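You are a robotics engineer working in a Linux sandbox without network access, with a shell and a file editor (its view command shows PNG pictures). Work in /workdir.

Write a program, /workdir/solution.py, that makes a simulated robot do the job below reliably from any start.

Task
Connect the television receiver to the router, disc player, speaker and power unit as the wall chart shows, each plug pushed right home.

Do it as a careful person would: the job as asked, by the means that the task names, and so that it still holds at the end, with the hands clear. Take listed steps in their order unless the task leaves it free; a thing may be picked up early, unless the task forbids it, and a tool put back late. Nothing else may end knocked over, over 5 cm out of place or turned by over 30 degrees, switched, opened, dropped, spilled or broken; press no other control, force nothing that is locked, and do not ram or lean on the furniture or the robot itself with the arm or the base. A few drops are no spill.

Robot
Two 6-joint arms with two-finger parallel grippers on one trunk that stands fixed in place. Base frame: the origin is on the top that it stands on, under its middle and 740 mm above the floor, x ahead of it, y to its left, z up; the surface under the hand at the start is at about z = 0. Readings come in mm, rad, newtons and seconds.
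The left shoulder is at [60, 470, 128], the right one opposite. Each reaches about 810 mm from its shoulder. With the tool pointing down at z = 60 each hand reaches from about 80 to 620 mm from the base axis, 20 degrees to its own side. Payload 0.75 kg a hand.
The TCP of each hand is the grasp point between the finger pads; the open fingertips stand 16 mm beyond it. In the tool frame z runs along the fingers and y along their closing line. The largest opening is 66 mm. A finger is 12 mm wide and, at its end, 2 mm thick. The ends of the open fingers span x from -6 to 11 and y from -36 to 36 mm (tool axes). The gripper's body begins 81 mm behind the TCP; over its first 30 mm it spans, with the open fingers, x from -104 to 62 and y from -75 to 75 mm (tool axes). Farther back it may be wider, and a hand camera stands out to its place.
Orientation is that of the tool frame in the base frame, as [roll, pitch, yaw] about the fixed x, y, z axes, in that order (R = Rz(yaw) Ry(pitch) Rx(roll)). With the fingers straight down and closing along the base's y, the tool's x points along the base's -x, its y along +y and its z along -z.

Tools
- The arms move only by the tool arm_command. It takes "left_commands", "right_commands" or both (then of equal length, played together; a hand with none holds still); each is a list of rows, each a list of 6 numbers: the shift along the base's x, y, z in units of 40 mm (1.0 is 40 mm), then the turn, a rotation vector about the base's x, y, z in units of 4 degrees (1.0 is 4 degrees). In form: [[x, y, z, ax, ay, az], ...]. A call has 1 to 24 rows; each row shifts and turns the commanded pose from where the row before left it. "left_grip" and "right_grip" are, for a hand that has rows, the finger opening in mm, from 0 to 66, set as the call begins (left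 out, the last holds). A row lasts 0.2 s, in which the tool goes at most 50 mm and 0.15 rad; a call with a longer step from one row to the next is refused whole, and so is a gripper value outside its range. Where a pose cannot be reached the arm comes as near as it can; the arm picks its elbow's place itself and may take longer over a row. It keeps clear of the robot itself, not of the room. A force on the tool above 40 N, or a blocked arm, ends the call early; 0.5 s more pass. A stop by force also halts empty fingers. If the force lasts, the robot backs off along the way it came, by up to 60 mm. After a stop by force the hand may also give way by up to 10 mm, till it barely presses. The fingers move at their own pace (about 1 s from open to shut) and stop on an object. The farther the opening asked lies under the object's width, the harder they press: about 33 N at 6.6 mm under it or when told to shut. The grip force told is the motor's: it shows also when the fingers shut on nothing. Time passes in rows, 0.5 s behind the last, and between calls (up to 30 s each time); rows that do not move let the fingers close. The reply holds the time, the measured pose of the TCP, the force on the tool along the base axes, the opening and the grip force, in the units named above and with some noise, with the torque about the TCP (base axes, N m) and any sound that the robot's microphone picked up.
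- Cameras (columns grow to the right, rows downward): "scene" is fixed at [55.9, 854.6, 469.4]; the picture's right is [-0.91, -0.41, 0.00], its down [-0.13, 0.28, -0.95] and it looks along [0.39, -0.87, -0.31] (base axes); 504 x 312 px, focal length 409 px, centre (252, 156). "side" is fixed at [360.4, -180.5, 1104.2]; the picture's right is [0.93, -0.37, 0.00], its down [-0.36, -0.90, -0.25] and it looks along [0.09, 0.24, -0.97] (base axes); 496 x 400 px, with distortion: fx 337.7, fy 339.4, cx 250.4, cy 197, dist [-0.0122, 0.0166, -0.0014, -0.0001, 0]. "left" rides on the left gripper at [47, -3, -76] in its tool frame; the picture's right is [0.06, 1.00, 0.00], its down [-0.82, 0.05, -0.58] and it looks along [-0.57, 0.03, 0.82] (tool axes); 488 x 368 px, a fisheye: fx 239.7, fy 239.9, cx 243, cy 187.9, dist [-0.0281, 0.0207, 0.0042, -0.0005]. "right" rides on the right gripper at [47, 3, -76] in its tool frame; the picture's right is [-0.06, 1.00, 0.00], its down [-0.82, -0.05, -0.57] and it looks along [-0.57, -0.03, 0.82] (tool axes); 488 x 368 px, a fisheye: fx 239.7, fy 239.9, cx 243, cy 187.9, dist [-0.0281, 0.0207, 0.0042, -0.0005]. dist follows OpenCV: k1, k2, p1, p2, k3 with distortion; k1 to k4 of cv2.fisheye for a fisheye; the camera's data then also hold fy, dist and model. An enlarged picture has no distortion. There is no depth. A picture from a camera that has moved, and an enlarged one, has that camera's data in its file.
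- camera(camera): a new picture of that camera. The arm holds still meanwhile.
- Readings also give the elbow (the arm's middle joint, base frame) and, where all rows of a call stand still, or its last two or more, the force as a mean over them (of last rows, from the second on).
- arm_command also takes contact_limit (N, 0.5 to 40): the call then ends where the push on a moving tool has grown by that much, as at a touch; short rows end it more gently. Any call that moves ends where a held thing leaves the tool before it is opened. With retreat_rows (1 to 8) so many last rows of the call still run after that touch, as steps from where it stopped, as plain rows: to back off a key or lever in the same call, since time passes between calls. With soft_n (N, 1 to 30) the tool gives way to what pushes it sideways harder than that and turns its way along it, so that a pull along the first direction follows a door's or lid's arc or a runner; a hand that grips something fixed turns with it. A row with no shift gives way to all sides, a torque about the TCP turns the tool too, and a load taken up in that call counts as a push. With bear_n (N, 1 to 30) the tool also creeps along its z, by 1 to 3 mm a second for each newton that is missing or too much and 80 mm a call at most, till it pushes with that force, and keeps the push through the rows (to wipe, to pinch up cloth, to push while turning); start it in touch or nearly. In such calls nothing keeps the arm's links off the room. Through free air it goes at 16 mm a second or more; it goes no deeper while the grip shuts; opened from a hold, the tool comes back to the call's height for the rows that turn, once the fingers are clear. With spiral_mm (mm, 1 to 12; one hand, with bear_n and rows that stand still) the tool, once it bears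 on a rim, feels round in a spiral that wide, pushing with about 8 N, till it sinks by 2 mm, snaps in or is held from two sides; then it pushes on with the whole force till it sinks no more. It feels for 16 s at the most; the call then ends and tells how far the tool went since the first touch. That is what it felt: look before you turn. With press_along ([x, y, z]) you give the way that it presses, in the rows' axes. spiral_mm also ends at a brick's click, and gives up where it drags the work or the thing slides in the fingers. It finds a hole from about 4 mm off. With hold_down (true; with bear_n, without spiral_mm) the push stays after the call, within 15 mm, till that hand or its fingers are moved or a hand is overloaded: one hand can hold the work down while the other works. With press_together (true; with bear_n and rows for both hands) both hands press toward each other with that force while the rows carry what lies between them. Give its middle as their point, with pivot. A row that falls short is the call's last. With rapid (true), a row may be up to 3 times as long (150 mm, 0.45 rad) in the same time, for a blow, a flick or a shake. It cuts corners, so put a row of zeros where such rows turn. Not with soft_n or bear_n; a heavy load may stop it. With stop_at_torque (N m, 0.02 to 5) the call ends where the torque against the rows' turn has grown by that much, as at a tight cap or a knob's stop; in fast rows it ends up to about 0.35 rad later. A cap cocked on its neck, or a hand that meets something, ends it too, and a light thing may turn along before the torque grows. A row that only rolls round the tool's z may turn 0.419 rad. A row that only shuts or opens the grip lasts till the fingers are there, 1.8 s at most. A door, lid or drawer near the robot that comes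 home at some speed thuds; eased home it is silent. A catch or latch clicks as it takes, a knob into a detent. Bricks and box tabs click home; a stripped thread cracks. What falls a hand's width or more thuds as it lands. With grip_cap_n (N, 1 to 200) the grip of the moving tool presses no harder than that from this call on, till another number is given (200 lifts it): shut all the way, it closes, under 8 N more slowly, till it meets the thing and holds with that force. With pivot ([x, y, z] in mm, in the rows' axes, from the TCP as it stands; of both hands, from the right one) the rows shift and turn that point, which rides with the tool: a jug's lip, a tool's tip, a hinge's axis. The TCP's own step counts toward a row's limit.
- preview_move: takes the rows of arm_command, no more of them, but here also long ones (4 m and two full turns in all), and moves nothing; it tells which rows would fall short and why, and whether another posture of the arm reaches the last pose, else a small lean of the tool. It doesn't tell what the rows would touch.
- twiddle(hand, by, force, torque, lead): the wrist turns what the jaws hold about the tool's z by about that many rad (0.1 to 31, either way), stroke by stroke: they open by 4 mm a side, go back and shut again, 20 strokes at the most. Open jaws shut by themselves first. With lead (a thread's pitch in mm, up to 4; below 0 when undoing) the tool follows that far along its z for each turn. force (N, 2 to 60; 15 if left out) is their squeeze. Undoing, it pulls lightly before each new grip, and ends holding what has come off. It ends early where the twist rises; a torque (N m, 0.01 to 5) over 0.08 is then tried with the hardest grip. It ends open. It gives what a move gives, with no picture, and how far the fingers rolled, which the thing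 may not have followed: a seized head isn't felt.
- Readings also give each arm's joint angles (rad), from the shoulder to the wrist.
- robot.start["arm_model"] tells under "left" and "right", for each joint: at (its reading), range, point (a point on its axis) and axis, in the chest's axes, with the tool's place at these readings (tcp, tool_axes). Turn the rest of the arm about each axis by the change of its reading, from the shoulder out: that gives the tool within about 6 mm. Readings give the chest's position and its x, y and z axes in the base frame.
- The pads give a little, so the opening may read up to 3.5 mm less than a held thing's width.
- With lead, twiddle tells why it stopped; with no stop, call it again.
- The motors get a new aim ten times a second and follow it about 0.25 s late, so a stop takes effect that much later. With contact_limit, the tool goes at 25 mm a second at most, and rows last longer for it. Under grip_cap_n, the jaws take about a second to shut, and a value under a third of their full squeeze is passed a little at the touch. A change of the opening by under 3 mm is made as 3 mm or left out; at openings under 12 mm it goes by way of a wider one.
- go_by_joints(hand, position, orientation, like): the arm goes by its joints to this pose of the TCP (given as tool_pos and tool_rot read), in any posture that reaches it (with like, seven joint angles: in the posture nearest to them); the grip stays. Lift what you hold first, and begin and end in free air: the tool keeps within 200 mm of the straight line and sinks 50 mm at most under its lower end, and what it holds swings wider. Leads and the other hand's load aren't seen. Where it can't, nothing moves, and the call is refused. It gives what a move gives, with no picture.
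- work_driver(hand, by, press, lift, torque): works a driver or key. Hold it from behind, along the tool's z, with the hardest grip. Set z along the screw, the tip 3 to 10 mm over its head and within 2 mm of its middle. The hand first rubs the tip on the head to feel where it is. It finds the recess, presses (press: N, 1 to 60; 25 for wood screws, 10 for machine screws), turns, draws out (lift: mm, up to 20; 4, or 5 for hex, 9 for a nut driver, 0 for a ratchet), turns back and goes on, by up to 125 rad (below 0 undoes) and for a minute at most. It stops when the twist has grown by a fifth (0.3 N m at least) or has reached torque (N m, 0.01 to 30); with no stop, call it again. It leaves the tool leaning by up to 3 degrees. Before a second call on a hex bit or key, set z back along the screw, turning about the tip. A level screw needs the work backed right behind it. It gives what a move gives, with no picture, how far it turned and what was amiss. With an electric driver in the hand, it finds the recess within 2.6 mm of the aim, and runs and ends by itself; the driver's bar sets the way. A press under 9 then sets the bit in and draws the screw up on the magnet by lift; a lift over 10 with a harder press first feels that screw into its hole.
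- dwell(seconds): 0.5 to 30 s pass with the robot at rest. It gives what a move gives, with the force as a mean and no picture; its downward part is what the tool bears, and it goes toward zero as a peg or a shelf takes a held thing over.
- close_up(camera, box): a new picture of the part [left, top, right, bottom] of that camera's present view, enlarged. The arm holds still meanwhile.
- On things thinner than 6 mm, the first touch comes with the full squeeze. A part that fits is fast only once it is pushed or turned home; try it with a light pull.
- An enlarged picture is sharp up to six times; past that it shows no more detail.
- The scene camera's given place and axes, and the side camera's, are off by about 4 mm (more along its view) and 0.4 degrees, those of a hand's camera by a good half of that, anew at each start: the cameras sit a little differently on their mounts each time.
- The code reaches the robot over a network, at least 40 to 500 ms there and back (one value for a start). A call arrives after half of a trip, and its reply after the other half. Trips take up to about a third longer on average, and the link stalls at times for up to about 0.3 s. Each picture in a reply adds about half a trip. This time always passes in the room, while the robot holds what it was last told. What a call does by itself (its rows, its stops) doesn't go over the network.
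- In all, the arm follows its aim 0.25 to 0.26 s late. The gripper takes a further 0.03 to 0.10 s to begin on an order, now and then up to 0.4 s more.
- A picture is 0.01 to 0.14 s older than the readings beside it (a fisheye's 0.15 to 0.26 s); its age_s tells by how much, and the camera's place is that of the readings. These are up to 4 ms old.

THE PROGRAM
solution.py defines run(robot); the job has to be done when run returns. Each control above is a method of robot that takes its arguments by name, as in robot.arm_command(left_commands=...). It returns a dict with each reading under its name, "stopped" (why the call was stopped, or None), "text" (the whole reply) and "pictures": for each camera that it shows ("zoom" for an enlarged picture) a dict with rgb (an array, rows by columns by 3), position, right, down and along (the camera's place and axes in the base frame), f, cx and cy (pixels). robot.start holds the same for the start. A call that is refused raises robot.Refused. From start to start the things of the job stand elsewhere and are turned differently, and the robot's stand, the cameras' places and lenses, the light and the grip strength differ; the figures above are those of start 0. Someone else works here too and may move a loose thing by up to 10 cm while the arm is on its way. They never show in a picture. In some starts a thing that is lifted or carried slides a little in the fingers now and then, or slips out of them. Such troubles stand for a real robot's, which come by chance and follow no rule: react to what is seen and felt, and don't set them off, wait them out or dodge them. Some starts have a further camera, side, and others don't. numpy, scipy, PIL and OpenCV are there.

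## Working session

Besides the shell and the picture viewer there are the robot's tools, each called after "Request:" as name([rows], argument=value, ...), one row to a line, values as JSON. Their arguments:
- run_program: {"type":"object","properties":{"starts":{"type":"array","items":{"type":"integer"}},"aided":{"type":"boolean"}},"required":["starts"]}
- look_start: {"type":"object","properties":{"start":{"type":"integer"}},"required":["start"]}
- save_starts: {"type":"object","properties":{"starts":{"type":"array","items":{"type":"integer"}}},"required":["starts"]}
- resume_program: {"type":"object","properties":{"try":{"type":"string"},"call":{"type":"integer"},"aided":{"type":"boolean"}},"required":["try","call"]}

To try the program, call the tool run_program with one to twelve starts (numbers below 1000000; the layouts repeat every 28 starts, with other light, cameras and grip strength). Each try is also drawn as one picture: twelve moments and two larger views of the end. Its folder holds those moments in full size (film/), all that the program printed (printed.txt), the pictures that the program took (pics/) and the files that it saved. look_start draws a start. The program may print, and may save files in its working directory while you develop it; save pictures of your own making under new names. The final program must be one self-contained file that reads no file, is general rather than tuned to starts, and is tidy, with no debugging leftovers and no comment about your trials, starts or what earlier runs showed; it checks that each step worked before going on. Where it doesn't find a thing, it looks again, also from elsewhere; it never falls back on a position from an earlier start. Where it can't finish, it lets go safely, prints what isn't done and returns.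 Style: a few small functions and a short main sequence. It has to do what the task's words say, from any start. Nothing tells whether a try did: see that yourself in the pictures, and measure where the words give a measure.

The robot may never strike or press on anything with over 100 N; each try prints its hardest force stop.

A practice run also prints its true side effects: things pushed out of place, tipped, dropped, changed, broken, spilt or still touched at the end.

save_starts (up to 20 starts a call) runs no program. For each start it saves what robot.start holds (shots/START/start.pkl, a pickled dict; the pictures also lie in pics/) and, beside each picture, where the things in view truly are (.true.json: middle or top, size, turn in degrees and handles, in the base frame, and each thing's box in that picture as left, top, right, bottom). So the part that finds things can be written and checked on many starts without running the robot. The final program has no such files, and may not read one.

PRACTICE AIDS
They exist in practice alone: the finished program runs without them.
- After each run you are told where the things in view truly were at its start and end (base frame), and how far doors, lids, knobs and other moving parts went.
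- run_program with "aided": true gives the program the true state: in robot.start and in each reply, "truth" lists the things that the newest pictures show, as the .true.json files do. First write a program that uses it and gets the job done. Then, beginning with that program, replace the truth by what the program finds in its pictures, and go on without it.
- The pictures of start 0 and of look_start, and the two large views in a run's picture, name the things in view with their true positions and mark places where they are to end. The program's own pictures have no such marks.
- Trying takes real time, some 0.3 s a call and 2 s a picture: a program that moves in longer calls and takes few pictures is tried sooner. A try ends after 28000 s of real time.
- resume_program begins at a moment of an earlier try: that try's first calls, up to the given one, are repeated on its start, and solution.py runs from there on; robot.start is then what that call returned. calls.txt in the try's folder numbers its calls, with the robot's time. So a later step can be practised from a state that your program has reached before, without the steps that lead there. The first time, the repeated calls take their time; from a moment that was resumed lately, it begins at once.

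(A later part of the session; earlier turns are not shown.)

```bash
cd /workdir; cat src/head.py src/a_geometry.py src/d_plugs.py src/e_room.py
```

```text
import base64
import contextlib
import itertools
import zlib

import cv2
import numpy as np
from numpy.linalg import inv, norm
from scipy.spatial.transform import Rotation



class Trouble(Exception):
    """A step has not worked."""


# ---------------------------------------------------------------- geometry

def frame(rot=np.eye(3), pos=(0, 0, 0)):
    pose = np.eye(4)
    pose[:3, :3], pose[:3, 3] = rot, pos
    return pose


def shift(x=0.0, y=0.0, z=0.0):
    return frame(pos=(x, y, z))


def turn(axis, degrees):
    return frame(Rotation.from_euler(axis, degrees, degrees=True).as_matrix())


def twist(step):
    """Pose made of a shift (mm) and a rotation vector (rad)."""
    return frame(cv2.Rodrigues(np.array(step[3:6], float))[0], step[:3])


def apply(pose, points):
    return np.asarray(points, float) @ pose[:3, :3].T + pose[:3, 3]


def gap(start, end):
    """Shift and rotation vector, in the outer axes, that lead from one pose to another."""
    spin = Rotation.from_matrix(end[:3, :3] @ start[:3, :3].T).as_rotvec()
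    return np.r_[end[:3, 3] - start[:3, 3], spin]


def heading(pose):
    return np.degrees(np.arctan2(pose[1, 0], pose[0, 0]))


class View:
    """A picture with its camera model; points are given in the camera's frame."""

    def __init__(self, picture):
        self.lens = picture
        self.rgb = cv2.GaussianBlur(picture["rgb"].astype(np.float32), (0, 0), 0.7)
        self.grey = self.rgb.mean(2)
        coarse = self.rgb[::6, ::6].reshape(-1, 3) + 1
        tones = coarse / coarse.mean(1, keepdims=True)
        plain = (np.ptp(tones, axis=1) < 0.45) & (coarse.mean(1) >= np.median(coarse.mean(1)))
        self.white = np.median(tones[plain], 0) if plain.any() else np.ones(3)
        axes = np.stack([picture["right"], picture["down"], picture["along"]], 1)
        self.pose = frame(Rotation.from_matrix(axes).as_matrix(), picture["position"])

    def project(self, points):
        lens = self.lens
        x, y, z = np.moveaxis(points, -1, 0)
        if lens.get("model") == "fisheye":
            radius = np.hypot(x, y) + 1e-9
            angle = np.arctan2(radius, z)
            scale = angle * np.polyval([*lens["dist"][::-1], 1], angle ** 2) / radius
        else:
            scale = 1 / np.maximum(z, 1.0)
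        return np.stack([lens["cx"] - 0.5 + lens["f"] * x * scale,
                         lens["cy"] - 0.5 + lens.get("fy", lens["f"]) * y * scale], -1)

    def sample(self, image, points):
        """The image's values where a 2-d array of points shows; NaN outside the picture."""
        pixels = np.clip(self.project(points), -9, 9999).astype(np.float32)
        return cv2.remap(image, pixels, None, cv2.INTER_LINEAR, borderValue=(np.nan,) * 3)

# ---------------------------------------------------------------- plugs

# A plug's frame: origin in the middle of its body's front, x along the metal tip, z up.
# Each lead: colour, body width and height, whether the body is round, length of the tip.
LEADS = {
    "network": ((1.0, 0.83, 0.16), 13.8, 12.8, False, 13),
    "video": ((0.3, 0.52, 1.0), 19.85, 11.85, False, 9),
    "audio": ((0.45, 1.0, 0.5), 12.4, 12.4, True, 14),
    "power": ((1.0, 0.22, 0.2), 13.2, 13.2, True, 10),
}
BODY, SLEEVE = 30, 10       # lengths of a plug's body and of the cone behind it
GRIP_BACK = 18              # how far behind the body's front the fingers hold it


def table_grid(area, z):
    """Points a millimetre apart over an area (x from and to, y from and to) of the table."""
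    xs, ys = np.meshgrid(np.arange(*area[:2]), np.arange(*area[2:]), indexing="ij")
    return np.stack([xs, ys, 0 * xs + z], -1)


def distance_to(zone):
    return cv2.distanceTransform((~zone).astype(np.uint8), cv2.DIST_L2, 5).clip(0, 999)


class Lead:
    """What the plugs of a lead look like."""

    def __init__(self, name, corner=1.8, sleeve=(3.8, 2.8)):
        self.name = name
        colour, self.width, self.height, self.round, self.tip = LEADS[name]
        self.colour = np.array(colour)
        self.parts = [self._body(corner), np.vstack([self._ring(-BODY, sleeve[0]),
                                                     self._ring(-BODY - SLEEVE, sleeve[1])])]

    @staticmethod
    def _ring(x, radius):
        angles = np.linspace(0, 2 * np.pi, 32, endpoint=False)
        return np.stack([x + 0 * angles, radius * np.cos(angles), radius * np.sin(angles)], 1)

    def _body(self, corner):
        arc = np.linspace(0, np.pi / 2, 5)
        if self.round:
            rear = [self._ring(corner * (1 - np.sin(a)) - BODY,
                               self.width / 2 - corner * (1 - np.cos(a))) for a in arc]
            return np.vstack([self._ring(0, self.width / 2), *rear])
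        ball = np.array([(np.sin(a), np.cos(a) * np.cos(b), np.cos(a) * np.sin(b))
                         for a in arc for b in arc])
        octant = np.array([BODY, self.width, self.height]) / 2 + corner * (ball - 1)
        return np.vstack([octant * signs - [BODY / 2, 0, 0]
                          for signs in itertools.product((-1, 1), repeat=3)])

    def tint(self, view):
        """How much of the lead's colour, and none of the table's, each pixel holds."""
        white = view.white
        hue = self.colour * white
        hue = hue - white * (hue @ white) / (white @ white)
        return view.rgb @ (hue / norm(hue)).astype(np.float32)

    def mask(self, view):
        """Which pixels have the lead's colour."""
        rgb = view.rgb / view.white.astype(np.float32)
        chroma = rgb - rgb.mean(2, keepdims=True)
        hue = self.colour - self.colour.mean()
        along = chroma @ hue / norm(hue)
        vivid = along / (rgb.mean(2) + 5) > 0.42 * norm(hue) / self.colour.mean()
        return (vivid & (along > 0.92 * norm(chroma, axis=2))).astype(np.float32)

    def silhouette(self, view, pose):
        """Which pixels a plug at this pose in the camera's frame covers."""
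        image = np.zeros_like(view.grey)
        for part in self.parts:
            hull = cv2.convexHull(view.project(apply(pose, part)).astype(np.int32))
            cv2.polylines(cv2.fillConvexPoly(image, hull, 1), [hull], True, 1, 7)
        return image

    def _stencil(self, yaw):
        """Weights for a map of the table: for where a plug shows, against where it doesn't."""
        across, along = np.meshgrid(np.arange(-40, 41), np.arange(-40, 41))
        x, y, _ = apply(turn("z", -yaw), np.stack([along, across, 0 * along], -1)).transpose(2, 0, 1)
        x, y, half = x - BODY / 2, abs(y), self.width / 2
        body = (abs(x + BODY / 2) < BODY / 2 - 1) & (y < half - 1)
        cable = (abs(x + BODY + 11) < 10) & (y < 2)
        flanks = (abs(x + BODY / 2) < BODY / 2 + 12) & (abs(y - half - 7) < 2)
        ahead = (abs(x - 9) < 4) & (y < half)
        neck = (abs(x + BODY + 14) < 7) & (abs(y - 8) < 2)
        return sum(weight * zone / zone.sum() for zone, weight in (
            (body, 0.8), (cable, 0.2), (flanks, -0.8), (ahead, -0.4), (neck, -0.4))).astype(np.float32)

    def spot(self, view, camera, area):
        """Rough poses of things like this lead's plugs in an area (x, y from and to) of the table."""
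        table = table_grid(area, self.height / 2)
        flat = np.nan_to_num(view.sample(self.mask(view), apply(inv(camera), table)))
        yaws = np.arange(-180, 180, 10)
        scores = np.array([cv2.filter2D(flat, -1, self._stencil(yaw)) for yaw in yaws])
        best, poses = scores.max(0), []
        while best.max() > 0.5 and len(poses) < 4:
            cell = np.unravel_index(best.argmax(), best.shape)
            yaw = yaws[scores[:, cell[0], cell[1]].argmax()]
            poses.append(shift(*table[cell]) @ turn("z", yaw) @ shift(BODY / 2))
            DEBUG("   spot", self.name, round(float(best.max()), 2), table[cell][:2], yaw)
            for behind in (-BODY / 2, -BODY - SLEEVE):
                best[norm(table - apply(poses[-1], [behind, 0, 0]), axis=2) < 22] = 0
        return poses

    def cord(self, view, camera, area):
        """A free place on the cord, far from its plugs, with x along it; and the lead's greatest x."""
        table = table_grid(area, 2.5)
        own, taken = (view.sample(mask, apply(inv(camera), table)) > 0.4
                      for mask in (self.mask(view), clutter(view)))
        _, labels, sizes, _ = cv2.connectedComponentsWithStats(own.astype(np.uint8))
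        others, own = taken & ~own, own & (sizes[labels, cv2.CC_STAT_AREA] > 120)
        if not own.any():
            raise Trouble(f"the {self.name} lead isn't seen")
        merit = distance_to(distance_to(~own) > 5) - 8 * np.clip(20 - distance_to(others), 0, None)
        points = table[own]
        near = points[norm(points - points[merit[own].argmax()], axis=1) < 11]
        along = np.linalg.svd(near - near.mean(0))[2][0]
        return twist([*near.mean(0), 0, 0, np.arctan2(along[1], along[0])]), points[:, 0].max()

    def outline(self, pose):
        """Points on the outline that the camera sees, with inward normals and tangents."""
        eye = inv(pose)[:3, 3]
        found = []
        for part in self.parts:
            seen = apply(pose, part)
            flat = seen[:, :2] / seen[:, 2:]
            hull = cv2.convexHull(flat.astype(np.float32), returnPoints=False).ravel()
            hull = np.r_[hull, hull[0]]
            along = np.r_[0, np.cumsum(norm(np.diff(flat[hull], axis=0), axis=1))]
            marks = np.arange(0, along[-1], 0.6 / pose[2, 3])
            side = np.searchsorted(along, marks, "right") - 1
            points = np.stack([np.interp(marks, along, part[hull, k]) for k in range(3)], 1)
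            normals = np.cross(part[hull[side + 1]] - eye, part[hull[side]] - eye)
            normals *= np.sign(np.sum(normals * (part.mean(0) - points), 1))[:, None]
            tangents = np.cross(normals, points - eye)
            found.append((points, normals / norm(normals, axis=1)[:, None],
                          tangents / norm(tangents, axis=1)[:, None]))
        return [np.concatenate(column) for column in zip(*found)]

    def fit(self, view, guess, spread, reaches=(4, 3, 2, 1.5, 1, 0.7, 0.5)):
        """The plug's pose in the camera's frame, and the share of its outline that agrees."""
        tint = self.tint(view)
        level = max(np.percentile(tint, 99), 8)
        unshaded = np.clip(tint, 0.15 * level, 0.45 * level)

        def measure(pose, reach):
            points, normals, tangents = self.outline(pose)
            offsets, slopes, sigma, _ = edge_equations(
                view, unshaded if reach > 1 else tint, pose, points, normals, tangents, reach)
            steps = np.nan_to_num(offsets)[:, None] + 8 * sigma[:, None] * [-1, 1]
            outside, inside = np.nan_to_num(view.sample(
                tint, apply(pose, points[:, None] + normals[:, None] * steps[..., None]))).T
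            clean = np.clip(2.5 * (inside - outside) / (abs(inside) + 3) - 1, 0, 1)
            return offsets, slopes, sigma, 0.2 * clean * (inside > 4)

        pose, information = fit(measure, guess, spread, reaches)
        offsets, _, sigma, trust = measure(pose, 0.8)
        return pose, np.mean((abs(offsets) < 0.2 + 2 * sigma) & (trust > 0.05))


def clutter(view):
    """Which pixels show a part of any lead."""
    return np.max([Lead(name).mask(view) for name in LEADS], 0)

# ---------------------------------------------------------------- where things stand

ROW = {"receiver": 0, "disc player": 233, "speaker": -197, "router": 360, "power unit": -290}
ARM_DOUBT = np.r_[np.radians([1.5, 1, 1, 3, 3, 3]), [0.001] * 6, 1.3, 1.3, 2.2, [0.004] * 3]
FIT_FLOOR = np.diag([0.3, 0.15, 0.15, 0.0015, 0.002, 0.002]) ** 2
FINGER_EDGES = np.array([       # of an open finger as its camera sees it, in the tool's frame
    [(-1.3, 33, 13.35), (-11.9, 33, -48.6)], [(1.4, 33, 15.3), (5.9, 33, 15.25)],
    [(8.7, 35.5, 14.45), (15.55, 42, -12.25)]])


def finger_outline():
    """Points on both fingers' edges, with outward normals and tangents."""
    found = []
    for start, end in np.vstack([FINGER_EDGES, FINGER_EDGES * [1, -1, 1]]):
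        points = np.linspace(start, end, int(norm(end - start)))
        tangent, normal = (way / norm(way) for way in (end - start, np.cross(end - start, [0, 1, 0])))
        found.append(np.broadcast_arrays(points, normal * np.sign(normal @ (start - [2.5, 0, 0])), tangent))
    return [np.concatenate(column) for column in zip(*found)]


class Room:
    """One Gaussian estimate of the devices' places and of the errors in the arms' readings.

    For each arm: its joints' offsets, their play, and the error of its camera's mount.
    For each device: x, y and yaw of its front.
    """

    def __init__(self):
        self.fronts = {name: Front(name) for name in ROW}
        self.overview = None    # the newest view of the table, and the way into its frame
        self.slot = {"left": np.arange(18), "right": np.arange(18, 36)}
        self.slot.update({name: 36 + 3 * k + np.arange(3) for k, name in enumerate(ROW)})
        self.mean = np.r_[np.zeros(36), np.ravel([(480, y - 40, 0) for y in ROW.values()])]
        self.cov = np.diag(np.r_[ARM_DOUBT, ARM_DOUBT, [15, 15, 0.06] * len(ROW)] ** 2)
        self.cov[36:, 36:] += np.kron(np.ones((len(ROW),) * 2), np.diag([30, 60, 0]) ** 2)

    def offsets(self, side, state=None):
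        errors = (self.mean if state is None else state)[self.slot[side]]
        return errors[:6] + errors[6:12]

    def front(self, name, state=None):
        x, y, yaw = (self.mean if state is None else state)[self.slot[name]]
        return twist([x, y, 0, 0, 0, yaw])

    def socket(self, name, label):
        """The pose of a socket's mouth, with x into it."""
        y, z = next((y, z) for text, _, y, z in DEVICES[name][3] if text == label)
        return self.front(name) @ shift(0, y, z)

    def clear(self, points, margin=4):
        """Whether all these points keep off the devices."""
        for name, front in self.fronts.items():
            x, y, z = apply(inv(self.front(name)), points).T
            if (np.max([-x, abs(y) - front.width / 2, z - front.height], 0) < margin).any():
                return False
        return True

    def camera(self, arm, view, state=None):
        """The true pose of the camera that has just taken this view."""
        mount = twist((self.mean if state is None else state)[self.slot[arm.side][12:]])
        tool = arm.forward(arm.joints + self.offsets(arm.side, state))[0]
        return tool @ inv(arm.forward(arm.joints)[0]) @ view.pose @ mount

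    def see_fingers(self, arm):
        """Finds the error of a camera's mount from where it shows the open fingers."""
        slot, image = self.slot[arm.side][12:], 40 * np.log(arm.wide.grey + 10)
        points, normals, tangents = finger_outline()
        to_camera, spread = inv(arm.mount), self.cov[np.ix_(slot, slot)]
        edges = apply(to_camera, points), normals @ to_camera[:3, :3].T, tangents @ to_camera[:3, :3].T

        def measure(pose, reach):
            offsets, slopes, sigma, contrast = edge_equations(arm.wide, image, pose, *edges, reach)
            return offsets, slopes, sigma, 0.2 * np.clip(contrast / 2 - 0.25, 0, 1)

        pose, information = fit(measure, np.eye(4), spread, (6, 6, 4, 3, 2, 1.5, 1, 1))
        DEBUG("  fingers", SHOW(inv(pose)), np.mean(abs(measure(pose, 1.5)[0]) < 0.4))
        if np.mean(abs(measure(pose, 1.5)[0]) < 0.4) > 0.45:
            self.mean[slot] = gap(np.eye(4), inv(pose))
            self.cov[np.ix_(slot, slot)] = inv(inv(spread) + information) + spread / 30

    def loosen(self, name, doubts):
        self.cov[self.slot[name], self.slot[name]] += np.square(doubts)

    def slide(self, name, distance):
        """Notes that a device has slid back under a push."""
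        self.mean[self.slot[name][:2]] += distance * self.front(name)[:2, 0]
        self.loosen(name, [3, 1.5, 0.06])

    def forget_play(self, side, travelled):
        play, kept = self.slot[side][6:12], np.exp(-travelled / 150)
        self.mean[play] *= kept
        self.cov[play] *= kept
        self.cov[:, play] *= kept
        self.cov[play, play] += (1 - kept ** 2) * ARM_DOUBT[6:12] ** 2

    def _sight(self, arm, view, name, state):
        """The front's pose in the camera's frame, and how it twists with the state."""
        def seen(x):
            return inv(self.camera(arm, view, x)) @ self.front(name, x)

        pose, slopes = seen(state), np.zeros((6, len(state)))
        for k in np.r_[self.slot[arm.side], self.slot[name]]:
            nudged = state + 1e-4 * (np.arange(len(state)) == k)
            slopes[:, k] = gap(np.eye(4), inv(pose) @ seen(nudged)) / 1e-4
        return pose, slopes

    def _update(self, arm, view, name, measured, information):
        """Takes a front's measured pose in, unless it is at odds with the estimate."""
        noise = inv(information + 1e-6 * np.eye(6)) + FIT_FLOOR
        state = self.mean
        for _ in range(3):
            pose, slopes = self._sight(arm, view, name, state)
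            miss = gap(np.eye(4), inv(pose) @ measured) + slopes @ (state - self.mean)
            weight = inv(slopes @ self.cov @ slopes.T + noise)
            state = self.mean + self.cov @ slopes.T @ weight @ miss
        if miss @ weight @ miss > 35:
            DEBUG(f"SURPRISE {name} {miss @ weight @ miss:.0f}")
            return False
        self.cov = self.cov - self.cov @ slopes.T @ weight @ slopes @ self.cov
        self.mean, self.cov = state, (self.cov + self.cov.T) / 2
        return True

    def observe(self, arm, view, name, slack=None):
        """Refines the estimate by what the view shows of a front; tells whether it was seen.

        With a slack (mm) the front is searched for, also that far from where it should be.
        """
        front = self.fronts[name]
        guess, slopes = self._sight(arm, view, name, self.mean)
        spread, score, start = slopes @ self.cov @ slopes.T + FIT_FLOOR, 1, guess
        if slack is not None:
            doubts = np.array([0.4, 0.4, 0, 0, 0, 0.002]) * slack
            spread = spread + np.diag(doubts ** 2)
            score, start = search_front(view, front, guess, spread)
            score /= max(np.isfinite(view.sample(view.grey, apply(start, front.points)[None])).mean(), 0.3)
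        pose, information, support = fit_front(view, front, guess, 4 * spread, start)
        DEBUG(f"   obs {arm.side} {name} score {score:.2f} support {support:.0f}", SHOW(inv(guess) @ pose)); LOG("front", name, view, pose, guess, spread)
        if score < 0.33 or support < 80:
            return False
        if self._update(arm, view, name, pose, information):
            return True
        if slack:
            self.loosen(name, doubts[[0, 1, 5]])
            return self._update(arm, view, name, pose, information)
        return False
```

```bash
cd /workdir; cat src/f_arm.py src/g_look.py
```

```text
# ---------------------------------------------------------------- an arm

JOINTS = [0, 1, 3, 4, 5, 6]
TRAIL = np.array([3, 13, 6.5, 6, 5, 6]) / 1000     # how far friction keeps a joint off its aim
STIFFNESS = np.array([68, 245, 275, 85, 110, 15]) * 1000      # of the joints (N mm / rad)
STRAIN = 70                                        # the aim may lie this far (mm) beyond the tool
LEVER = np.array([1, 1, 1, 200, 200, 200])         # weighs turns against shifts
DOWN = frame(np.diag([-1.0, 1.0, -1.0]))           # fingers down, camera on the robot's side


def tool_pose(x, y, z, yaw=0, lean=0):
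    return shift(x, y, z) @ turn("z", yaw) @ turn("y", -lean) @ DOWN


def on_grid(pose):
    """The pose rounded as the robot rounds its commands, so that short rows add up exactly."""
    angles = Rotation.from_matrix(pose[:3, :3]).as_euler("xyz").round(4)
    return frame(Rotation.from_euler("xyz", angles).as_matrix(), pose[:3, 3].round(1))


class Arm:
    """Moves a hand to true poses, making up for its joints' offsets and friction."""

    def __init__(self, robot, side, room):
        self.robot, self.side, self.room = robot, side, room
        self.outward = 1 if side == "left" else -1
        start, model = robot.start, robot.start["arm_model"][side]
        self.home, self.limits, self.pivots, axes = (
            np.array(model[key])[JOINTS] for key in ("at", "range", "point", "axis"))
        self.axes = axes / norm(axes, axis=1)[:, None]
        self.chest, self.tool = (
            frame(Rotation.from_matrix(np.transpose(axes)).as_matrix(), place) for axes, place in (
                (start["chest axes"], start["chest position"]), (model["tool_axes"], model["tcp"])))
        self._read(start)
        self.aim, self.sag, self.sense = self.joints, np.zeros(6), np.ones(6)
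        self.wide = View(start["pictures"][side])
        self.mount = inv(self.forward(self.joints)[0]) @ self.wide.pose

    def forward(self, joints):
        """The tool's pose at these joint angles, and how it moves with each of them."""
        pose, axes, pivots = self.chest, [], []
        for axis, pivot, angle in zip(self.axes, self.pivots, joints - self.home):
            axes.append(pose[:3, :3] @ axis)
            pivots.append(apply(pose, pivot))
            rot = cv2.Rodrigues(axis * angle)[0]
            pose = pose @ frame(rot, pivot - rot @ pivot)
        pose = pose @ self.tool
        return pose, np.vstack([np.cross(axes, pose[:3, 3] - np.array(pivots)).T, np.transpose(axes)])

    def solve(self, pose, joints, rounds=4):
        for _ in range(rounds):
            now, slopes = self.forward(joints)
            slopes = slopes * LEVER[:, None]
            joints = joints + np.linalg.solve(slopes.T @ slopes + 30 * np.eye(6),
                                              slopes.T @ (gap(now, pose) * LEVER))
        return joints

    def _call(self, control, **arguments):
        try:
            return getattr(self.robot, control)(**arguments)
        except self.robot.Refused as refusal:
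            raise Trouble(f"{control} is refused: {refusal}") from refusal

    def _read(self, reply):
        self.reply = reply
        self.opening = reply[self.side + "_opening"]
        read = frame(Rotation.from_euler("xyz", reply[self.side + "_tool_rot"]).as_matrix(),
                     reply[self.side + "_tool_pos"])
        self.joints = self.solve(read, np.array(reply[self.side + "_joint angles"])[JOINTS], 2)

    @property
    def true_joints(self):
        return self.joints + self.room.offsets(self.side)

    @property
    def pose(self):
        return self.forward(self.true_joints)[0]

    @property
    def holding(self):
        return self.opening > 2 and self.reply[self.side + "_grasp_force"] > 5

    def route(self, targets, step=25, spare=2, joints=None):
        """True joint angles along straight ways through poses; None if the arm can't follow.

        The joints keep some degrees to spare, from their ends and from a straight wrist.
        """
        joints, path = self.true_joints if joints is None else joints, []
        for target in targets:
            start = self.forward(joints)[0]
            way = gap(start, target)
            count = int(norm(way * [1, 1, 1, 300, 300, 300]) / step) + 1
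            for part in np.arange(1, count + 1) / count:
                pose = shift(*start[:3, 3]) @ twist(way * part) @ frame(start[:3, :3])
                joints = self.solve(pose, joints)
                read = joints - self.room.offsets(self.side)
                slack = np.r_[read - self.limits[:, 0], self.limits[:, 1] - read, read[4], joints[4]]
                if norm(gap(self.forward(joints)[0], pose) * LEVER) > 2 or slack.min() < np.radians(spare):
                    return None
                path.append(joints)

    def play(self, aims, grip=None):
        """Sends joint aims as rows of the tool's pose."""
        options = {} if grip is None else {self.side + "_grip": grip}
        poses = [on_grid(self.forward(aim)[0]) for aim in [self.aim, *aims]]
        rows = []
        for step in map(gap, poses, poses[1:]):
            parts = int(max(norm(step[:3]) / 45, norm(step[3:]) / 0.13)) + 1
            rows += [list(step / parts / np.repeat([40, np.radians(4)], 3))] * parts
        before = self.pose
        for first in range(0, len(rows), 24):
            options[self.side + "_commands"] = rows[first:first + 24]
            self._read(self._call("arm_command", **options))
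            stopped = self.reply["stopped"]
            if stopped or "out of reach" in self.reply["text"]:
                self.aim = self.joints + (0 if stopped else self.sag)
                raise Trouble(f"the {self.side} arm {stopped or 'fell short'}")
        self.aim = aims[-1]
        self.room.forget_play(self.side, norm(gap(before, self.pose) * LEVER))

    def travel(self, target, grip=None):
        """Goes up from among the leads and over to a pose, by its joints if no straight way is open."""
        rise = 130 - self.pose[2, 3]
        up = [shift(-20, 0, rise) @ self.pose] if rise > 10 else []
        if self.route([*up, target]) is None:
            path = self.route([target], joints=self.home)
            if path is None:
                raise Trouble(f"the {self.side} arm can't reach {target[:3, 3].round()}")
            if up and self.route(up) is not None:
                self.move(*up)
            aim, up = path[-1] - self.room.offsets(self.side), []
            pose = self.forward(aim)[0]
            DEBUG("by joints")
            self._read(self._call(
                "go_by_joints", hand=self.side, position=list(pose[:3, 3]), like=list(np.insert(aim, 2, 0)),
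                orientation=list(Rotation.from_matrix(pose[:3, :3]).as_euler("xyz"))))
            self.aim = self.joints if self.reply["stopped"] else aim
            self.room.forget_play(self.side, np.inf)
        self.move(*up, target, grip=grip)

    def move(self, *targets, step=25, grip=None, free=True):
        """Goes straight through true poses, each joint's aim as far ahead as it will trail."""
        path = self.route(targets, step)
        if path is None:
            raise Trouble(f"the {self.side} arm can't reach {targets[-1][:3, 3].round()}")
        aims, last, earlier = [], self.true_joints, self.joints
        lead = self.aim - self.joints - self.sag
        for joints in path:
            lead = np.where(abs(joints - last) > 0.0007, TRAIL * np.sign(joints - last), lead)
            aims.append(joints - self.room.offsets(self.side) + self.sag + lead)
            last = joints
        self.play(aims + aims[-1:], grip)
        if free:
            lag = self.aim - self.joints
            moved = (abs(self.joints - earlier) > 0.0007) & (abs(lead) == TRAIL)
            self.sag = np.where(moved, lag - lead, np.clip(self.sag, lag - 0.8 * TRAIL, lag + 0.8 * TRAIL))

    def creep(self, target, way, run_up=0, learn=0, force=0, both_ways=False):
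        """Comes slowly to a pose along a direction, ready to push with a force.

        A run-up (mm) takes up the joints' friction first; after it no joint turns back, unless
        both ways are allowed. In free air a share of what is missed is learnt as sag.
        """
        joints = self.solve(target, self.true_joints)
        slopes, ahead = self.forward(joints)[1], joints - self.true_joints
        rate = self.solve(shift(*way) @ target, joints) - joints
        self.sense = np.sign(rate if run_up else np.where(abs(ahead) * both_ways > 0.002, ahead, self.sense))
        strain = force * (way @ slopes[:3]) / STIFFNESS
        lead = self.sense * TRAIL + strain * STRAIN / max(STRAIN, norm(slopes[:3] @ strain))
        aim = joints - self.room.offsets(self.side) + self.sag + lead
        start, aims = self.aim, []
        if run_up:
            start = aim - run_up * rate - self.sense * (2 * TRAIL + 0.004)
            aims = [start, start]
        self.play(aims + [start + part * (aim - start) for part in (0.4, 0.7, 0.9, 1, 1)])
        self.sag = self.sag + learn * (self.aim - self.joints - lead - self.sag)

    def relax(self):
        """Stops pushing."""
        self.play([self.joints + self.sag] * 2)

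    def grip(self, opening):
        self.play([self.aim] * 6, opening)

    def heard(self, sound):
        return any(line.startswith("heard") and sound in line for line in self.reply["text"].splitlines())

    def view(self, point=None, size=140):
        """The hand camera's picture, or the part of it round a point, enlarged."""
        if point is None:
            return View(self._call("camera", camera=self.side)["pictures"][self.side])
        middle = self.wide.project(apply(inv(self.pose @ self.mount), point))
        middle = np.clip(middle, size / 2, np.array(self.wide.grey.shape[::-1]) - size / 2)
        box = [int(edge) for edge in np.r_[middle - size / 2, middle + size / 2]]
        return View(self._call("close_up", camera=self.side, box=box)["pictures"]["zoom"])

# ---------------------------------------------------------------- looking

def park(arm):
    """Takes a hand up and aside, out of the other's way."""
    rest = tool_pose(270, 330 * arm.outward, 250)
    if norm(gap(arm.pose, rest)[:3]) > 30:
        arm.travel(rest)


def make_way(arms, arm):
    for other in arms:
        if other is not arm:
            park(other)


def find_devices(arms):
    """Looks at the devices from several sides, which also shows the errors of the arms."""
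    for arm, pair in zip(arms, (["disc player", "router"], ["speaker", "power unit"])):
        make_way(arms, arm)
        room, out, seen = arm.room, arm.outward, set()
        looks = [(["receiver"], (-190, 30, 200, 0, 42)), (pair, (-170, 50, 170, 0, 38)),
                 (["receiver"], (-130, 150, 140, -25, 25)), (pair, (-120, -10, 130, 22, 30)),
                 (["receiver"], (-170, 90, 160, 0, 45)), (pair, (-150, 110, 150, -10, 25))]
        for count, (names, (x, y, z, yaw, lean)) in enumerate(looks):
            if count >= 4 and seen.issuperset(names):
                continue
            arm.travel(shift(*room.front(names[0])[:3, 3]) @ tool_pose(x, out * y, z, out * yaw, lean))
            view = arm.view(apply(arm.pose, [0, 0, 46]), 260)
            seen.update(name for name in names if room.observe(arm, view, name, slack=0))
        if len(seen) < 3:
            raise Trouble(f"not found: {', '.join({'receiver', *pair} - seen)}")


def see_device(arm, socket, slack=None):
    """Corrects the place of a socket's device by a new picture; tells whether it was seen."""
    view = arm.view(apply(arm.room.socket(*socket), [0, 0, -4]), 220)
    return arm.room.observe(arm, view, socket[0], slack)


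def find_again(arms, socket):
    """Looks for a socket's device with an empty hand, farther and farther round its place."""
    room = arms[0].room
    for slack, (x, y, z, lean) in zip((10, 40, 110), ((-130, 0, 100, 35), (-170, 40, 130, 38), (-210, 0, 170, 38))):
        arm = arms[0 if room.socket(*socket)[1, 3] > 0 else 1]
        make_way(arms, arm)
        arm.travel(shift(*room.socket(*socket)[:3, 3]) @ tool_pose(x, y * arm.outward, z, 0, lean), grip=66)
        if room.observe(arm, arm.view(apply(arm.pose, [0, 0, 46]), 260), socket[0], slack):
            return
    raise Trouble(f"the {socket[0]} isn't seen")


def middle(plug):
    return apply(plug, [-BODY / 2, 0, 0])


def see_plug(arm, lead, view, guess, doubts):
    """The pose of a plug that the newest view shows near a guess, or None."""
    camera = arm.room.camera(arm, view)
    pose, share = lead.fit(view, inv(camera) @ guess, np.diag(doubts) ** 2)
    DEBUG(f"   plug share {share:.2f}", SHOW(inv(guess) @ camera @ pose), TRUE(lead, camera @ pose)); LOG("plug", lead.name, view, pose, inv(camera) @ guess)
    return camera @ pose if share > 0.35 else None


def see_plug_near(arm, lead, view, guess):
    """The pose of a plug that lies on the table at a guess or near it."""
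    doubts = [4, 4, 1.5, 0.05, 0.05, 0.07]
    plug = see_plug(arm, lead, view, guess, doubts)
    if plug is None:
        area = np.round(np.repeat(middle(guess)[:2], 2) + [-60, 60, -60, 60])
        for rough in lead.spot(view, arm.room.camera(arm, view), area):
            if plug is None and norm(gap(guess, rough) * [1, 1, 0, 0, 0, 50]) < 28:
                plug = see_plug(arm, lead, view, rough, doubts)
    if plug is None:
        raise Trouble(f"the {lead.name} plug isn't where it was seen")
    return plug


def see_held(arm, lead, held, pitch_doubt=0.03):
    """The pose of the held plug in the tool's frame; it may have slid since it was last seen."""
    view = arm.view(middle(arm.pose @ held), 150)
    camera = inv(arm.pose) @ arm.room.camera(arm, view)
    guess = inv(camera) @ held
    spread = np.diag([1.5, 1.5, 0.8, 0.02, 0, 0.02]) ** 2
    pivoting = pitch_doubt * np.array([0, 0, -GRIP_BACK, 0, 1, 0])
    pose, share = lead.fit(view, guess, spread + np.outer(pivoting, pivoting))
    for x, z, pitch in itertools.product((0, -6, 6), (0, -5, 5), (0, -14, 14)):
        if share < 0.45:
            slid = guess @ shift(x - BODY / 2, 0, z) @ turn("y", pitch) @ shift(BODY / 2)
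            other, rate = lead.fit(view, slid, np.diag([4, 0.5, 4, 0.02, 0.15, 0.02]) ** 2)
            if rate > share + 0.05:
                pose, share = other, rate
    DEBUG(f"   held share {share:.2f}", SHOW(inv(guess) @ pose), TRUE(lead, arm.pose @ camera @ pose)); LOG("held", lead.name, view, pose, guess)
    if share < 0.3:
        raise Trouble(f"the {lead.name} plug isn't seen in the hand")
    return camera @ pose


def stations(arms, sockets):
    """Arms with poses from which to look down at the table, the likeliest first."""
    room = arms[0].room
    x, y = room.front("receiver")[:2, 3]
    centre = np.mean([room.socket(*socket)[1, 3] for socket in sockets])
    for back, sides, yaw in ((220, (240, 80, -80, -240), 0), (160, (320, 160, 10, -160, -320), 20),
                             (330, (240, 80, -80, -240), -15)):
        for side in sorted(sides, key=lambda side: abs(y + side - centre)):
            for arm, (z, lean) in itertools.product(nearest_first(arms, y + side), ((250, 0), (230, 10))):
                pose = tool_pose(x - back, y + side, z, -yaw * arm.outward, lean)
                if arm.route([pose], spare=5, joints=arm.home) is not None:
                    yield arm, pose
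                    break


def overview(arms, arm, station):
    """A view of the table, its camera's pose, and the area in which leads may lie."""
    room = arm.room
    make_way(arms, arm)
    arm.travel(station, grip=66)
    view = arm.view()
    camera = room.camera(arm, view)
    room.overview = view, inv(camera); LOG("table", "", view, camera)
    x, y = room.front("receiver")[:2, 3]
    return view, camera, (round(x) - 480, round(x), round(y) - 520, round(y) + 430)


def find_plugs(arms, lead, sockets, done):
    """The poses of a lead's loose plugs, from left to right."""
    room, found = arms[0].room, []
    for arm, station in stations(arms, sockets):
        view, camera, area = overview(arms, arm, station)
        eye = camera[:3, 3]
        seated = [middle(room.socket(*socket)) for socket in done]
        known = [eye + (point - eye) * (eye[2] - 6) / (eye[2] - point[2]) for point in seated]
        for rough in lead.spot(view, camera, area):
            if all(norm(middle(rough) - place) > 14 for place in [*known, *map(middle, found)]):
                plug = see_plug(arm, lead, arm.view(middle(rough), 80), rough, [4, 4, 1, 0.03, 0.03, 0.12])
                found += [] if plug is None else [plug]
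        if len(found) + len(done) >= len(sockets):
            break
    if not found:
        raise Trouble(f"no loose {lead.name} plug is seen")
    return sorted(found[:len(sockets) - len(done)], key=lambda plug: -plug[1, 3])


def standing_out(arms, lead, socket):
    """The arm that has looked, and how far (mm) a plug stands out of a socket; None if there is none."""
    room = arms[0].room
    arm = arms[0 if room.socket(*socket)[1, 3] > 0 else 1]
    make_way(arms, arm)
    for x, y, z in ((-55, 0, 60), (-70, 30, 80), (-70, -25, 70)):
        lookout = room.socket(*socket) @ tool_pose(x, y * arm.outward, z, 0, 40)
        if norm(gap(arm.pose, lookout)[:3]) > 25:
            arm.travel(lookout, grip=40)
        see_device(arm, socket, slack=20)
        mouth = room.socket(*socket)
        view = arm.view(middle(mouth), 150)
        for out in (0, 5):
            plug = see_plug(arm, lead, view, mouth @ shift(-out), [4, 0.05, 0.05, 0.03, 0.05, 0.03])
            if plug is not None:
                return arm, -(inv(mouth) @ plug)[0, 3]
    return arm, None
```

```bash
cd /workdir; cat src/h_plan.py src/i_hand.py
```

```text
# ---------------------------------------------------------------- planning

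TIPS = np.array([(x, y, 16) for x in (-6, 6) for y in (-20, 20)], float)
GRIPPER = np.vstack([       # points on the fingers and the gripper's body, in the tool's frame
    *(TIPS * [1 + 4 * part, 1 + 2 * part, 1] - [0, 0, 97 * part] for part in np.linspace(0, 1, 8)),
    list(itertools.product(np.linspace(-104, 62, 20), np.linspace(-75, 75, 7), (-81, -111)))])
HOVER = shift(-22, 0, -52)              # from a grasp to where the camera looks at it
SIGHT = np.array([-0.17, 0, 0.985])     # its line of sight from there, in the tool's frame


def grasp_pose(lead, plug, lean, flip=0):
    """The tool's pose round a plug's body, with the fingertips just above its underside."""
    sin, cos = np.sin(np.radians(lean)), np.cos(np.radians(lean))
    return (shift(*middle(plug)) @ turn("z", heading(plug) + flip)
            @ tool_pose(-1.5 - 10 * sin, 0, 16 * cos + 6 * abs(sin) + 1.2 - lead.height / 2, 0, lean))


def short_of(tool, distance):
    return tool @ shift(*-distance * SIGHT)


def lifted(room, tool, held):
    """The tool's pose that has a plug just taken above the others and clear of the devices."""
    plug = short_of(tool, 45) @ held
    limit = min(room.front(name)[0, 3] for name in DEVICES) - 55
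    return shift(min(0, limit - plug[0, 3]), 0, 80 - plug[2, 3]) @ plug @ inv(held)


def at_socket(room, lead, socket, held, depth, aside=0, rise=0):
    """The tool's pose that puts the held plug's tip at a depth in a socket."""
    return room.socket(*socket) @ shift(depth - lead.tip, aside, rise) @ inv(held)


def on_table(lead, held, place):
    """The tool's pose that lays the held plug down at a place (x, y), pointing at the devices."""
    tool = shift(*place) @ inv(held)
    lowest = apply(tool, np.vstack([TIPS, apply(held, np.vstack(lead.parts))]))[:, 2].min()
    return shift(z=1.5 - lowest) @ tool


def workable(arm, poses, spare=6):
    """Whether the arm can go through these poses with some degrees to spare, and off the devices."""
    path = arm.route(poses, 35, spare)
    return (path is not None and path[:, 2].max() < 2.8
            and all(arm.room.clear(apply(arm.forward(joints)[0], GRIPPER)) for joints in path))


def nearest_first(arms, y):
    return sorted(arms, key=lambda arm: -y * arm.outward)


def next_pair(room, plugs, sockets, wanted):
    """Which plug to take next, and to which socket, so that it doesn't pass over its fellow."""
    def distance(pair):
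        return norm(gap(pair[0], room.socket(*pair[1]))[:2])

    if len(plugs) < 2:
        return min(itertools.product(plugs, wanted), key=distance)
    pairs = list(zip(plugs, sorted(sockets, key=lambda socket: -room.socket(*socket)[1, 3])))
    (left, left_socket), (right, right_socket) = pairs
    if len(wanted) < 2:
        return pairs[right_socket in wanted]
    if room.socket(*right_socket)[1, 3] > left[1, 3] - 40:
        return pairs[0]
    if room.socket(*left_socket)[1, 3] < right[1, 3] + 40:
        return pairs[1]
    return min(pairs, key=distance)


def plan_insertion(arms, lead, plug, socket):
    """An arm and a lean with which the plug can be taken and pushed home, or None."""
    room = arms[0].room
    order = nearest_first(arms, room.socket(*socket)[1, 3])
    for spare, arm, lean in [*itertools.product([11], order, (40, 34, 27)),
                             *itertools.product([5], order, (40, 34, 27, 20, 45))]:
        tool = grasp_pose(lead, plug, lean)
        held = inv(tool) @ plug
        if workable(arm, [shift(z=60) @ tool @ HOVER, tool @ HOVER, tool, lifted(room, tool, held),
                          at_socket(room, lead, socket, held, -50, 0, 60),
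                          at_socket(room, lead, socket, held, -22),
                          at_socket(room, lead, socket, held, lead.tip)], spare):
            return arm, lean
    return None


def spare_places(room, socket):
    """Places on the table from which a plug is easily brought to its socket, the best first."""
    x, y = room.socket(*socket)[:2, 3]
    x, y = min(x - 100, 370), np.clip(y, -230, 230)
    return [(x - back, y + aside) for back in (0, 35, 70) for aside in (0, 25, -25, 50, -50, 75, -75)]


def plan_relay(arms, lead, plug, socket):
    """An arm, a lean and a flip with which the plug can be laid in a better place."""
    room = arms[0].room
    for arm, lean, flip in itertools.product(
            nearest_first(arms, plug[1, 3]), (20, 0, 35, -15, 45), (0, 180)):
        tool = grasp_pose(lead, plug, lean, flip)
        held = inv(tool) @ plug
        if workable(arm, [shift(z=60) @ tool @ HOVER, tool @ HOVER, tool, lifted(room, tool, held),
                          on_table(lead, held, spare_places(room, socket)[0])]):
            return arm, lean, flip
    raise Trouble(f"there is no way to grip the {lead.name} plug")

# ---------------------------------------------------------------- taking a plug and laying it down

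def choose_grasp(arm, lead, view, plug, tool):
    """Fits a grasp between what lies round a plug.

    Gives the tool's pose, the opening, whether the grasp is fit for pushing the plug home,
    and whether a cord lies over the plug's front.
    """
    to_camera = inv(arm.room.camera(arm, view))
    others = clutter(view) * (1 - lead.silhouette(view, to_camera @ plug))

    def gaps(pose, xs):
        aside, along = np.meshgrid(np.arange(0, 14.5, 0.5), xs)
        sides = [np.stack([along, side * (lead.width / 2 + aside), 0 * along + 14], -1) for side in (1, -1)]
        taken = [np.nan_to_num(view.sample(others, apply(to_camera @ pose, side))).sum(0) > 1.5 for side in sides]
        return np.array([aside[0, lane.argmax()] if lane.any() else 18 for lane in taken])

    options = []
    for along, merit in ((0, 9), (-3, 8), (2, 7), (-6, 6), (9, 1), (-18, 0)):
        pose = shift(*along * plug[:3, 0]) @ tool
        free = gaps(pose, np.arange(-9, 12))
        good = free.min() >= 5 and merit > 1
        options.append((min(free.min(), 8) + 0.1 * merit + 10 * good, pose, free, good))
    _, pose, free, good = max(options, key=lambda option: option[0])
    DEBUG("  gaps", [o[2].tolist() for o in options], "ahead", gaps(pose, np.arange(-32, -9)))
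    covered = gaps(pose, np.arange(-32, -9)).min() < 2
    left, right = np.clip(free / 2 - 1, 1.5, 8)
    pose = shift(z=3 if free.min() < 4 else 0) @ pose @ shift(0, (left - right) / 2)
    return pose, lead.width + left + right, good, covered


def grip_plug(arm, lead, plug, lean, flip=0):
    """Looks at a plug from nearby and grips it.

    Gives its pose in the tool's frame, whether it can be pushed home so, and whether it is covered.
    """
    hover = grasp_pose(lead, plug, lean, flip) @ HOVER
    arm.travel(shift(z=60) @ hover, grip=40)
    arm.move(hover, step=15)
    view = arm.view(middle(plug), 160)
    plug = see_plug_near(arm, lead, view, plug)
    tool, opening, good, covered = choose_grasp(arm, lead, view, plug, grasp_pose(lead, plug, lean, flip))
    way = tool[:3, :3] @ SIGHT
    arm.move(short_of(tool, 55), step=12, grip=opening)
    arm.move(short_of(tool, 28), step=8)
    arm.creep(short_of(tool, 26), way, run_up=5, learn=1)
    arm.creep(short_of(tool, 26), way, run_up=5, learn=0.6)
    arm.creep(short_of(tool, 18), way, learn=0.4)
    arm.creep(tool, way)
    held = inv(arm.pose) @ plug
    held[1, 3] -= middle(held)[1]
    DEBUG("  down", SHOW(inv(tool) @ arm.pose), arm.reply[arm.side + "_ft_force"])
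    arm.grip(0)
    DEBUG("  gripped", arm.opening, "good" if good else "POOR", "COVERED" if covered else "")
    if not (lead.width - 3.6 if good else 2) < arm.opening < lead.width + 0.5:
        arm.grip(opening)
        arm.move(short_of(arm.pose, 55), step=10)
        raise Trouble(f"the fingers haven't got the {lead.name} plug alone")
    return held, good, covered


def lift(arm, held, covered):
    """Lifts a gripped plug, after drawing it out from under any cord."""
    if covered:
        arm.move(shift(z=7) @ arm.pose @ held @ shift(-45) @ inv(held), step=6)
    target = lifted(arm.room, arm.pose, held)
    arm.move(short_of(arm.pose, 45), target, step=10)


def let_go(arm, lead):
    arm.grip(lead.width + 12)
    arm.move(shift(-15, 0, 50) @ arm.pose, step=10)


def withdraw(arm):
    """Takes a hand that is among the leads up and back, leaving what it holds on the table."""
    if arm.holding:
        height = apply(arm.pose, TIPS)[:, 2].min()
        with contextlib.suppress(Trouble):
            arm.move(shift(-20, 0, min(0, 8 - height)) @ arm.pose, step=8, free=False)
    if arm.opening < 30:
        arm.grip(32)
    if arm.pose[2, 3] < 100:
        arm.move(shift(-15, 0, 50) @ arm.pose, step=10)


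def lay_down(arm, lead, socket, held):
    """Lays the held plug on a free part of the table before its socket."""
    patch = np.stack([*np.meshgrid(np.arange(-45, 20, 2), np.arange(-30, 31, 2)), np.full((31, 33), 3)], -1)
    view, to_camera = arm.room.overview
    taken, places = clutter(view), spare_places(arm.room, socket)
    costs = [np.nan_to_num(view.sample(taken, apply(to_camera @ shift(*place), patch)), nan=0.1).mean()
             + 0.001 * rank for rank, place in enumerate(places)]
    DEBUG("  places", np.round(costs, 2))
    for rank in np.argsort(costs):
        laid = on_table(lead, held, places[rank])
        if workable(arm, [shift(z=50) @ laid, laid], 4):
            break
    arm.move(shift(z=50) @ laid, step=15)
    arm.move(shift(z=12) @ laid, step=10)
    arm.move(laid, step=4, free=False)
    let_go(arm, lead)


def drag(arm, cord, x, y):
    """Pinches a cord where it lies and draws it over the table to a place."""
    yaw = (heading(cord) + 70 * arm.outward + 90) % 180 - 90 - 70 * arm.outward
    pinch = tool_pose(*cord[:2, 3], 16, yaw)
    arm.travel(shift(z=70) @ pinch, grip=28)
    arm.move(shift(z=15) @ pinch, step=12)
    arm.move(shift(z=-5) @ pinch, step=5, free=False)
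    arm.grip(0)
    DEBUG("  pinched", arm.opening, SHOW(inv(pinch) @ arm.pose), arm.reply[arm.side + "_ft_force"])
    arm.move(shift(z=15) @ pinch, step=5, free=False)
    arm.move(tool_pose(x, y, 31, -90 * arm.outward), step=10)
    arm.move(shift(z=-10) @ arm.pose, step=5, free=False)
    arm.grip(28)
    arm.move(shift(z=70) @ arm.pose, step=15)


# ---------------------------------------------------------------- pushing a plug home

def in_socket(arm, socket, held, ahead):
    """Where a point of the held plug's axis, so far ahead of its body, is in the socket's frame."""
    return apply(inv(arm.room.socket(*socket)) @ arm.pose @ held, [ahead, 0, 0])


def line_up(arm, lead, socket, held):
    """Brings the plug's tip right before the socket; gives the plug's pose in the tool's frame."""
    def before(distance, rise=0):
        return at_socket(arm.room, lead, socket, held, -distance, 0, rise)

    for y, z, lean in ((22, 70, 40), (40, 85, 44), (-15, 80, 34), (22, 110, 27)):
        lookout = arm.room.socket(*socket) @ tool_pose(-77 - lead.tip, y * arm.outward, z, 0, lean)
        if workable(arm, [lookout], 3):
            arm.move(lookout, step=18)
            if see_device(arm, socket, slack=15):
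                break
    else:
        raise Trouble(f"the {socket[0]} isn't where it was seen")
    held = see_held(arm, lead, held)
    if not workable(arm, [before(30, 30), before(22), before(-lead.tip)], 3):
        raise Trouble(f"the {lead.name} plug sits badly in the fingers")
    way = arm.room.socket(*socket)[:3, 0]
    arm.move(before(30, 30), before(22), step=10)
    arm.creep(before(12), way, run_up=5, learn=1)
    held = see_held(arm, lead, held)
    see_device(arm, socket)
    if not workable(arm, [before(12), before(-lead.tip)], 3):
        raise Trouble(f"the {lead.name} plug has slid in the fingers")
    return held


def push(arm, lead, socket, held, most, aside, rise):
    """Pushes in short steps, harder where the plug resists; gives the depth and whether it snapped."""
    room, way = arm.room, arm.room.socket(*socket)[:3, 0]
    depth = in_socket(arm, socket, held, lead.tip)[0]
    force, boost, snapped = 0, 0, False
    SNAP("push", lead.name, socket, held); DEBUG("  anchor", round(aside, 1), round(rise, 1), SHOW(inv(room.socket(*socket)) @ arm.pose @ held))
    while not snapped and force <= most and depth < lead.tip + 55:
        try:
            arm.creep(at_socket(room, lead, socket, held, depth + 2.5, aside, rise + boost), way,
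                      force=force, both_ways=depth > 1.2)
        except Trouble:
            force = np.inf
        snapped, error = arm.heard("snap"), in_socket(arm, socket, held, lead.tip)
        DEBUG("  push", force, error.round(1), arm.reply[arm.side + "_ft_force"], "SNAP" * snapped)
        gain, depth = error[0] - depth, error[0]
        boost = np.clip(boost + (rise - error[2]) * (1 if depth > 1.2 else 0.4), -4, 4)
        force = force + 3 if gain < 1.2 else max(force - 2, 0) if gain > 3.5 else force
    arm.relax()
    if depth > lead.tip + 2.5:
        room.slide(socket[0], depth - lead.tip + 4 * (not snapped))
    return depth, snapped


def enter(arm, lead, socket, held, offsets):
    """Tries the tip on the socket's mouth at these offsets till it goes in; gives what push gives."""
    way = arm.room.socket(*socket)[:3, 0]
    for aside, rise in offsets:
        for depth, run_up, learn in ((-8, 5, 0.6), (-6, 0, 0.5), (-4, 0, 0.4), (-2, 0, 0.4)):
            arm.creep(at_socket(arm.room, lead, socket, held, depth, aside, rise), way, run_up, learn)
            DEBUG("  creep", in_socket(arm, socket, held, lead.tip).round(1))
        depth, snapped = push(arm, lead, socket, held, 9, aside, rise)
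        if snapped or depth > 1.2:
            break
    return depth, snapped


def push_home(arm, lead, socket, held):
    """Pushes a plug whose tip is in, each time set straight about the place where it passes the rim.

    Gives what push gives.
    """
    for _ in range(3):
        see_device(arm, socket, slack=0)
        held = see_held(arm, lead, held, pitch_doubt=0.08)
        depth, snapped = push(arm, lead, socket, held, 28, *in_socket(arm, socket, held, 3)[1:])
        if snapped or depth < 2.5:
            break
    return depth, snapped


def insert(arm, lead, socket, held):
    """Pushes the held plug into its socket and lets go of it; tells whether it snapped home."""
    for offsets in ([(0, 0)] * 2, [(0, 0), (0.9, 0), (-0.9, 0)], [(0, 0.9), (0, -0.9), (0, 0)]):
        held = line_up(arm, lead, socket, held)
        depth, snapped = enter(arm, lead, socket, held, offsets)
        if depth > 1.2 and not snapped:
            depth, snapped = push_home(arm, lead, socket, held)
        if snapped or depth > 2.5:
            let_go(arm, lead)
            return snapped
        arm.move(arm.pose @ held @ shift(-25) @ inv(held), step=6)
    raise Trouble(f"the {lead.name} plug doesn't go into the {socket[0]}")


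def make_sure(arms, lead, socket, snapped):
    """Looks at a plug and pushes it again unless it is home; tells whether it is, None if it is gone."""
    for again in (True, True, False):
        arm, out = standing_out(arms, lead, socket)
        DEBUG("  standing out", out)
        if out is None:
            return None
        if out < (2.5 if snapped else 1.5) or not again:
            return out < 2.5
        held, _, _ = grip_plug(arm, lead, arm.room.socket(*socket) @ shift(-out), 40)
        snapped = push_home(arm, lead, socket, held)[1]
        let_go(arm, lead)
```

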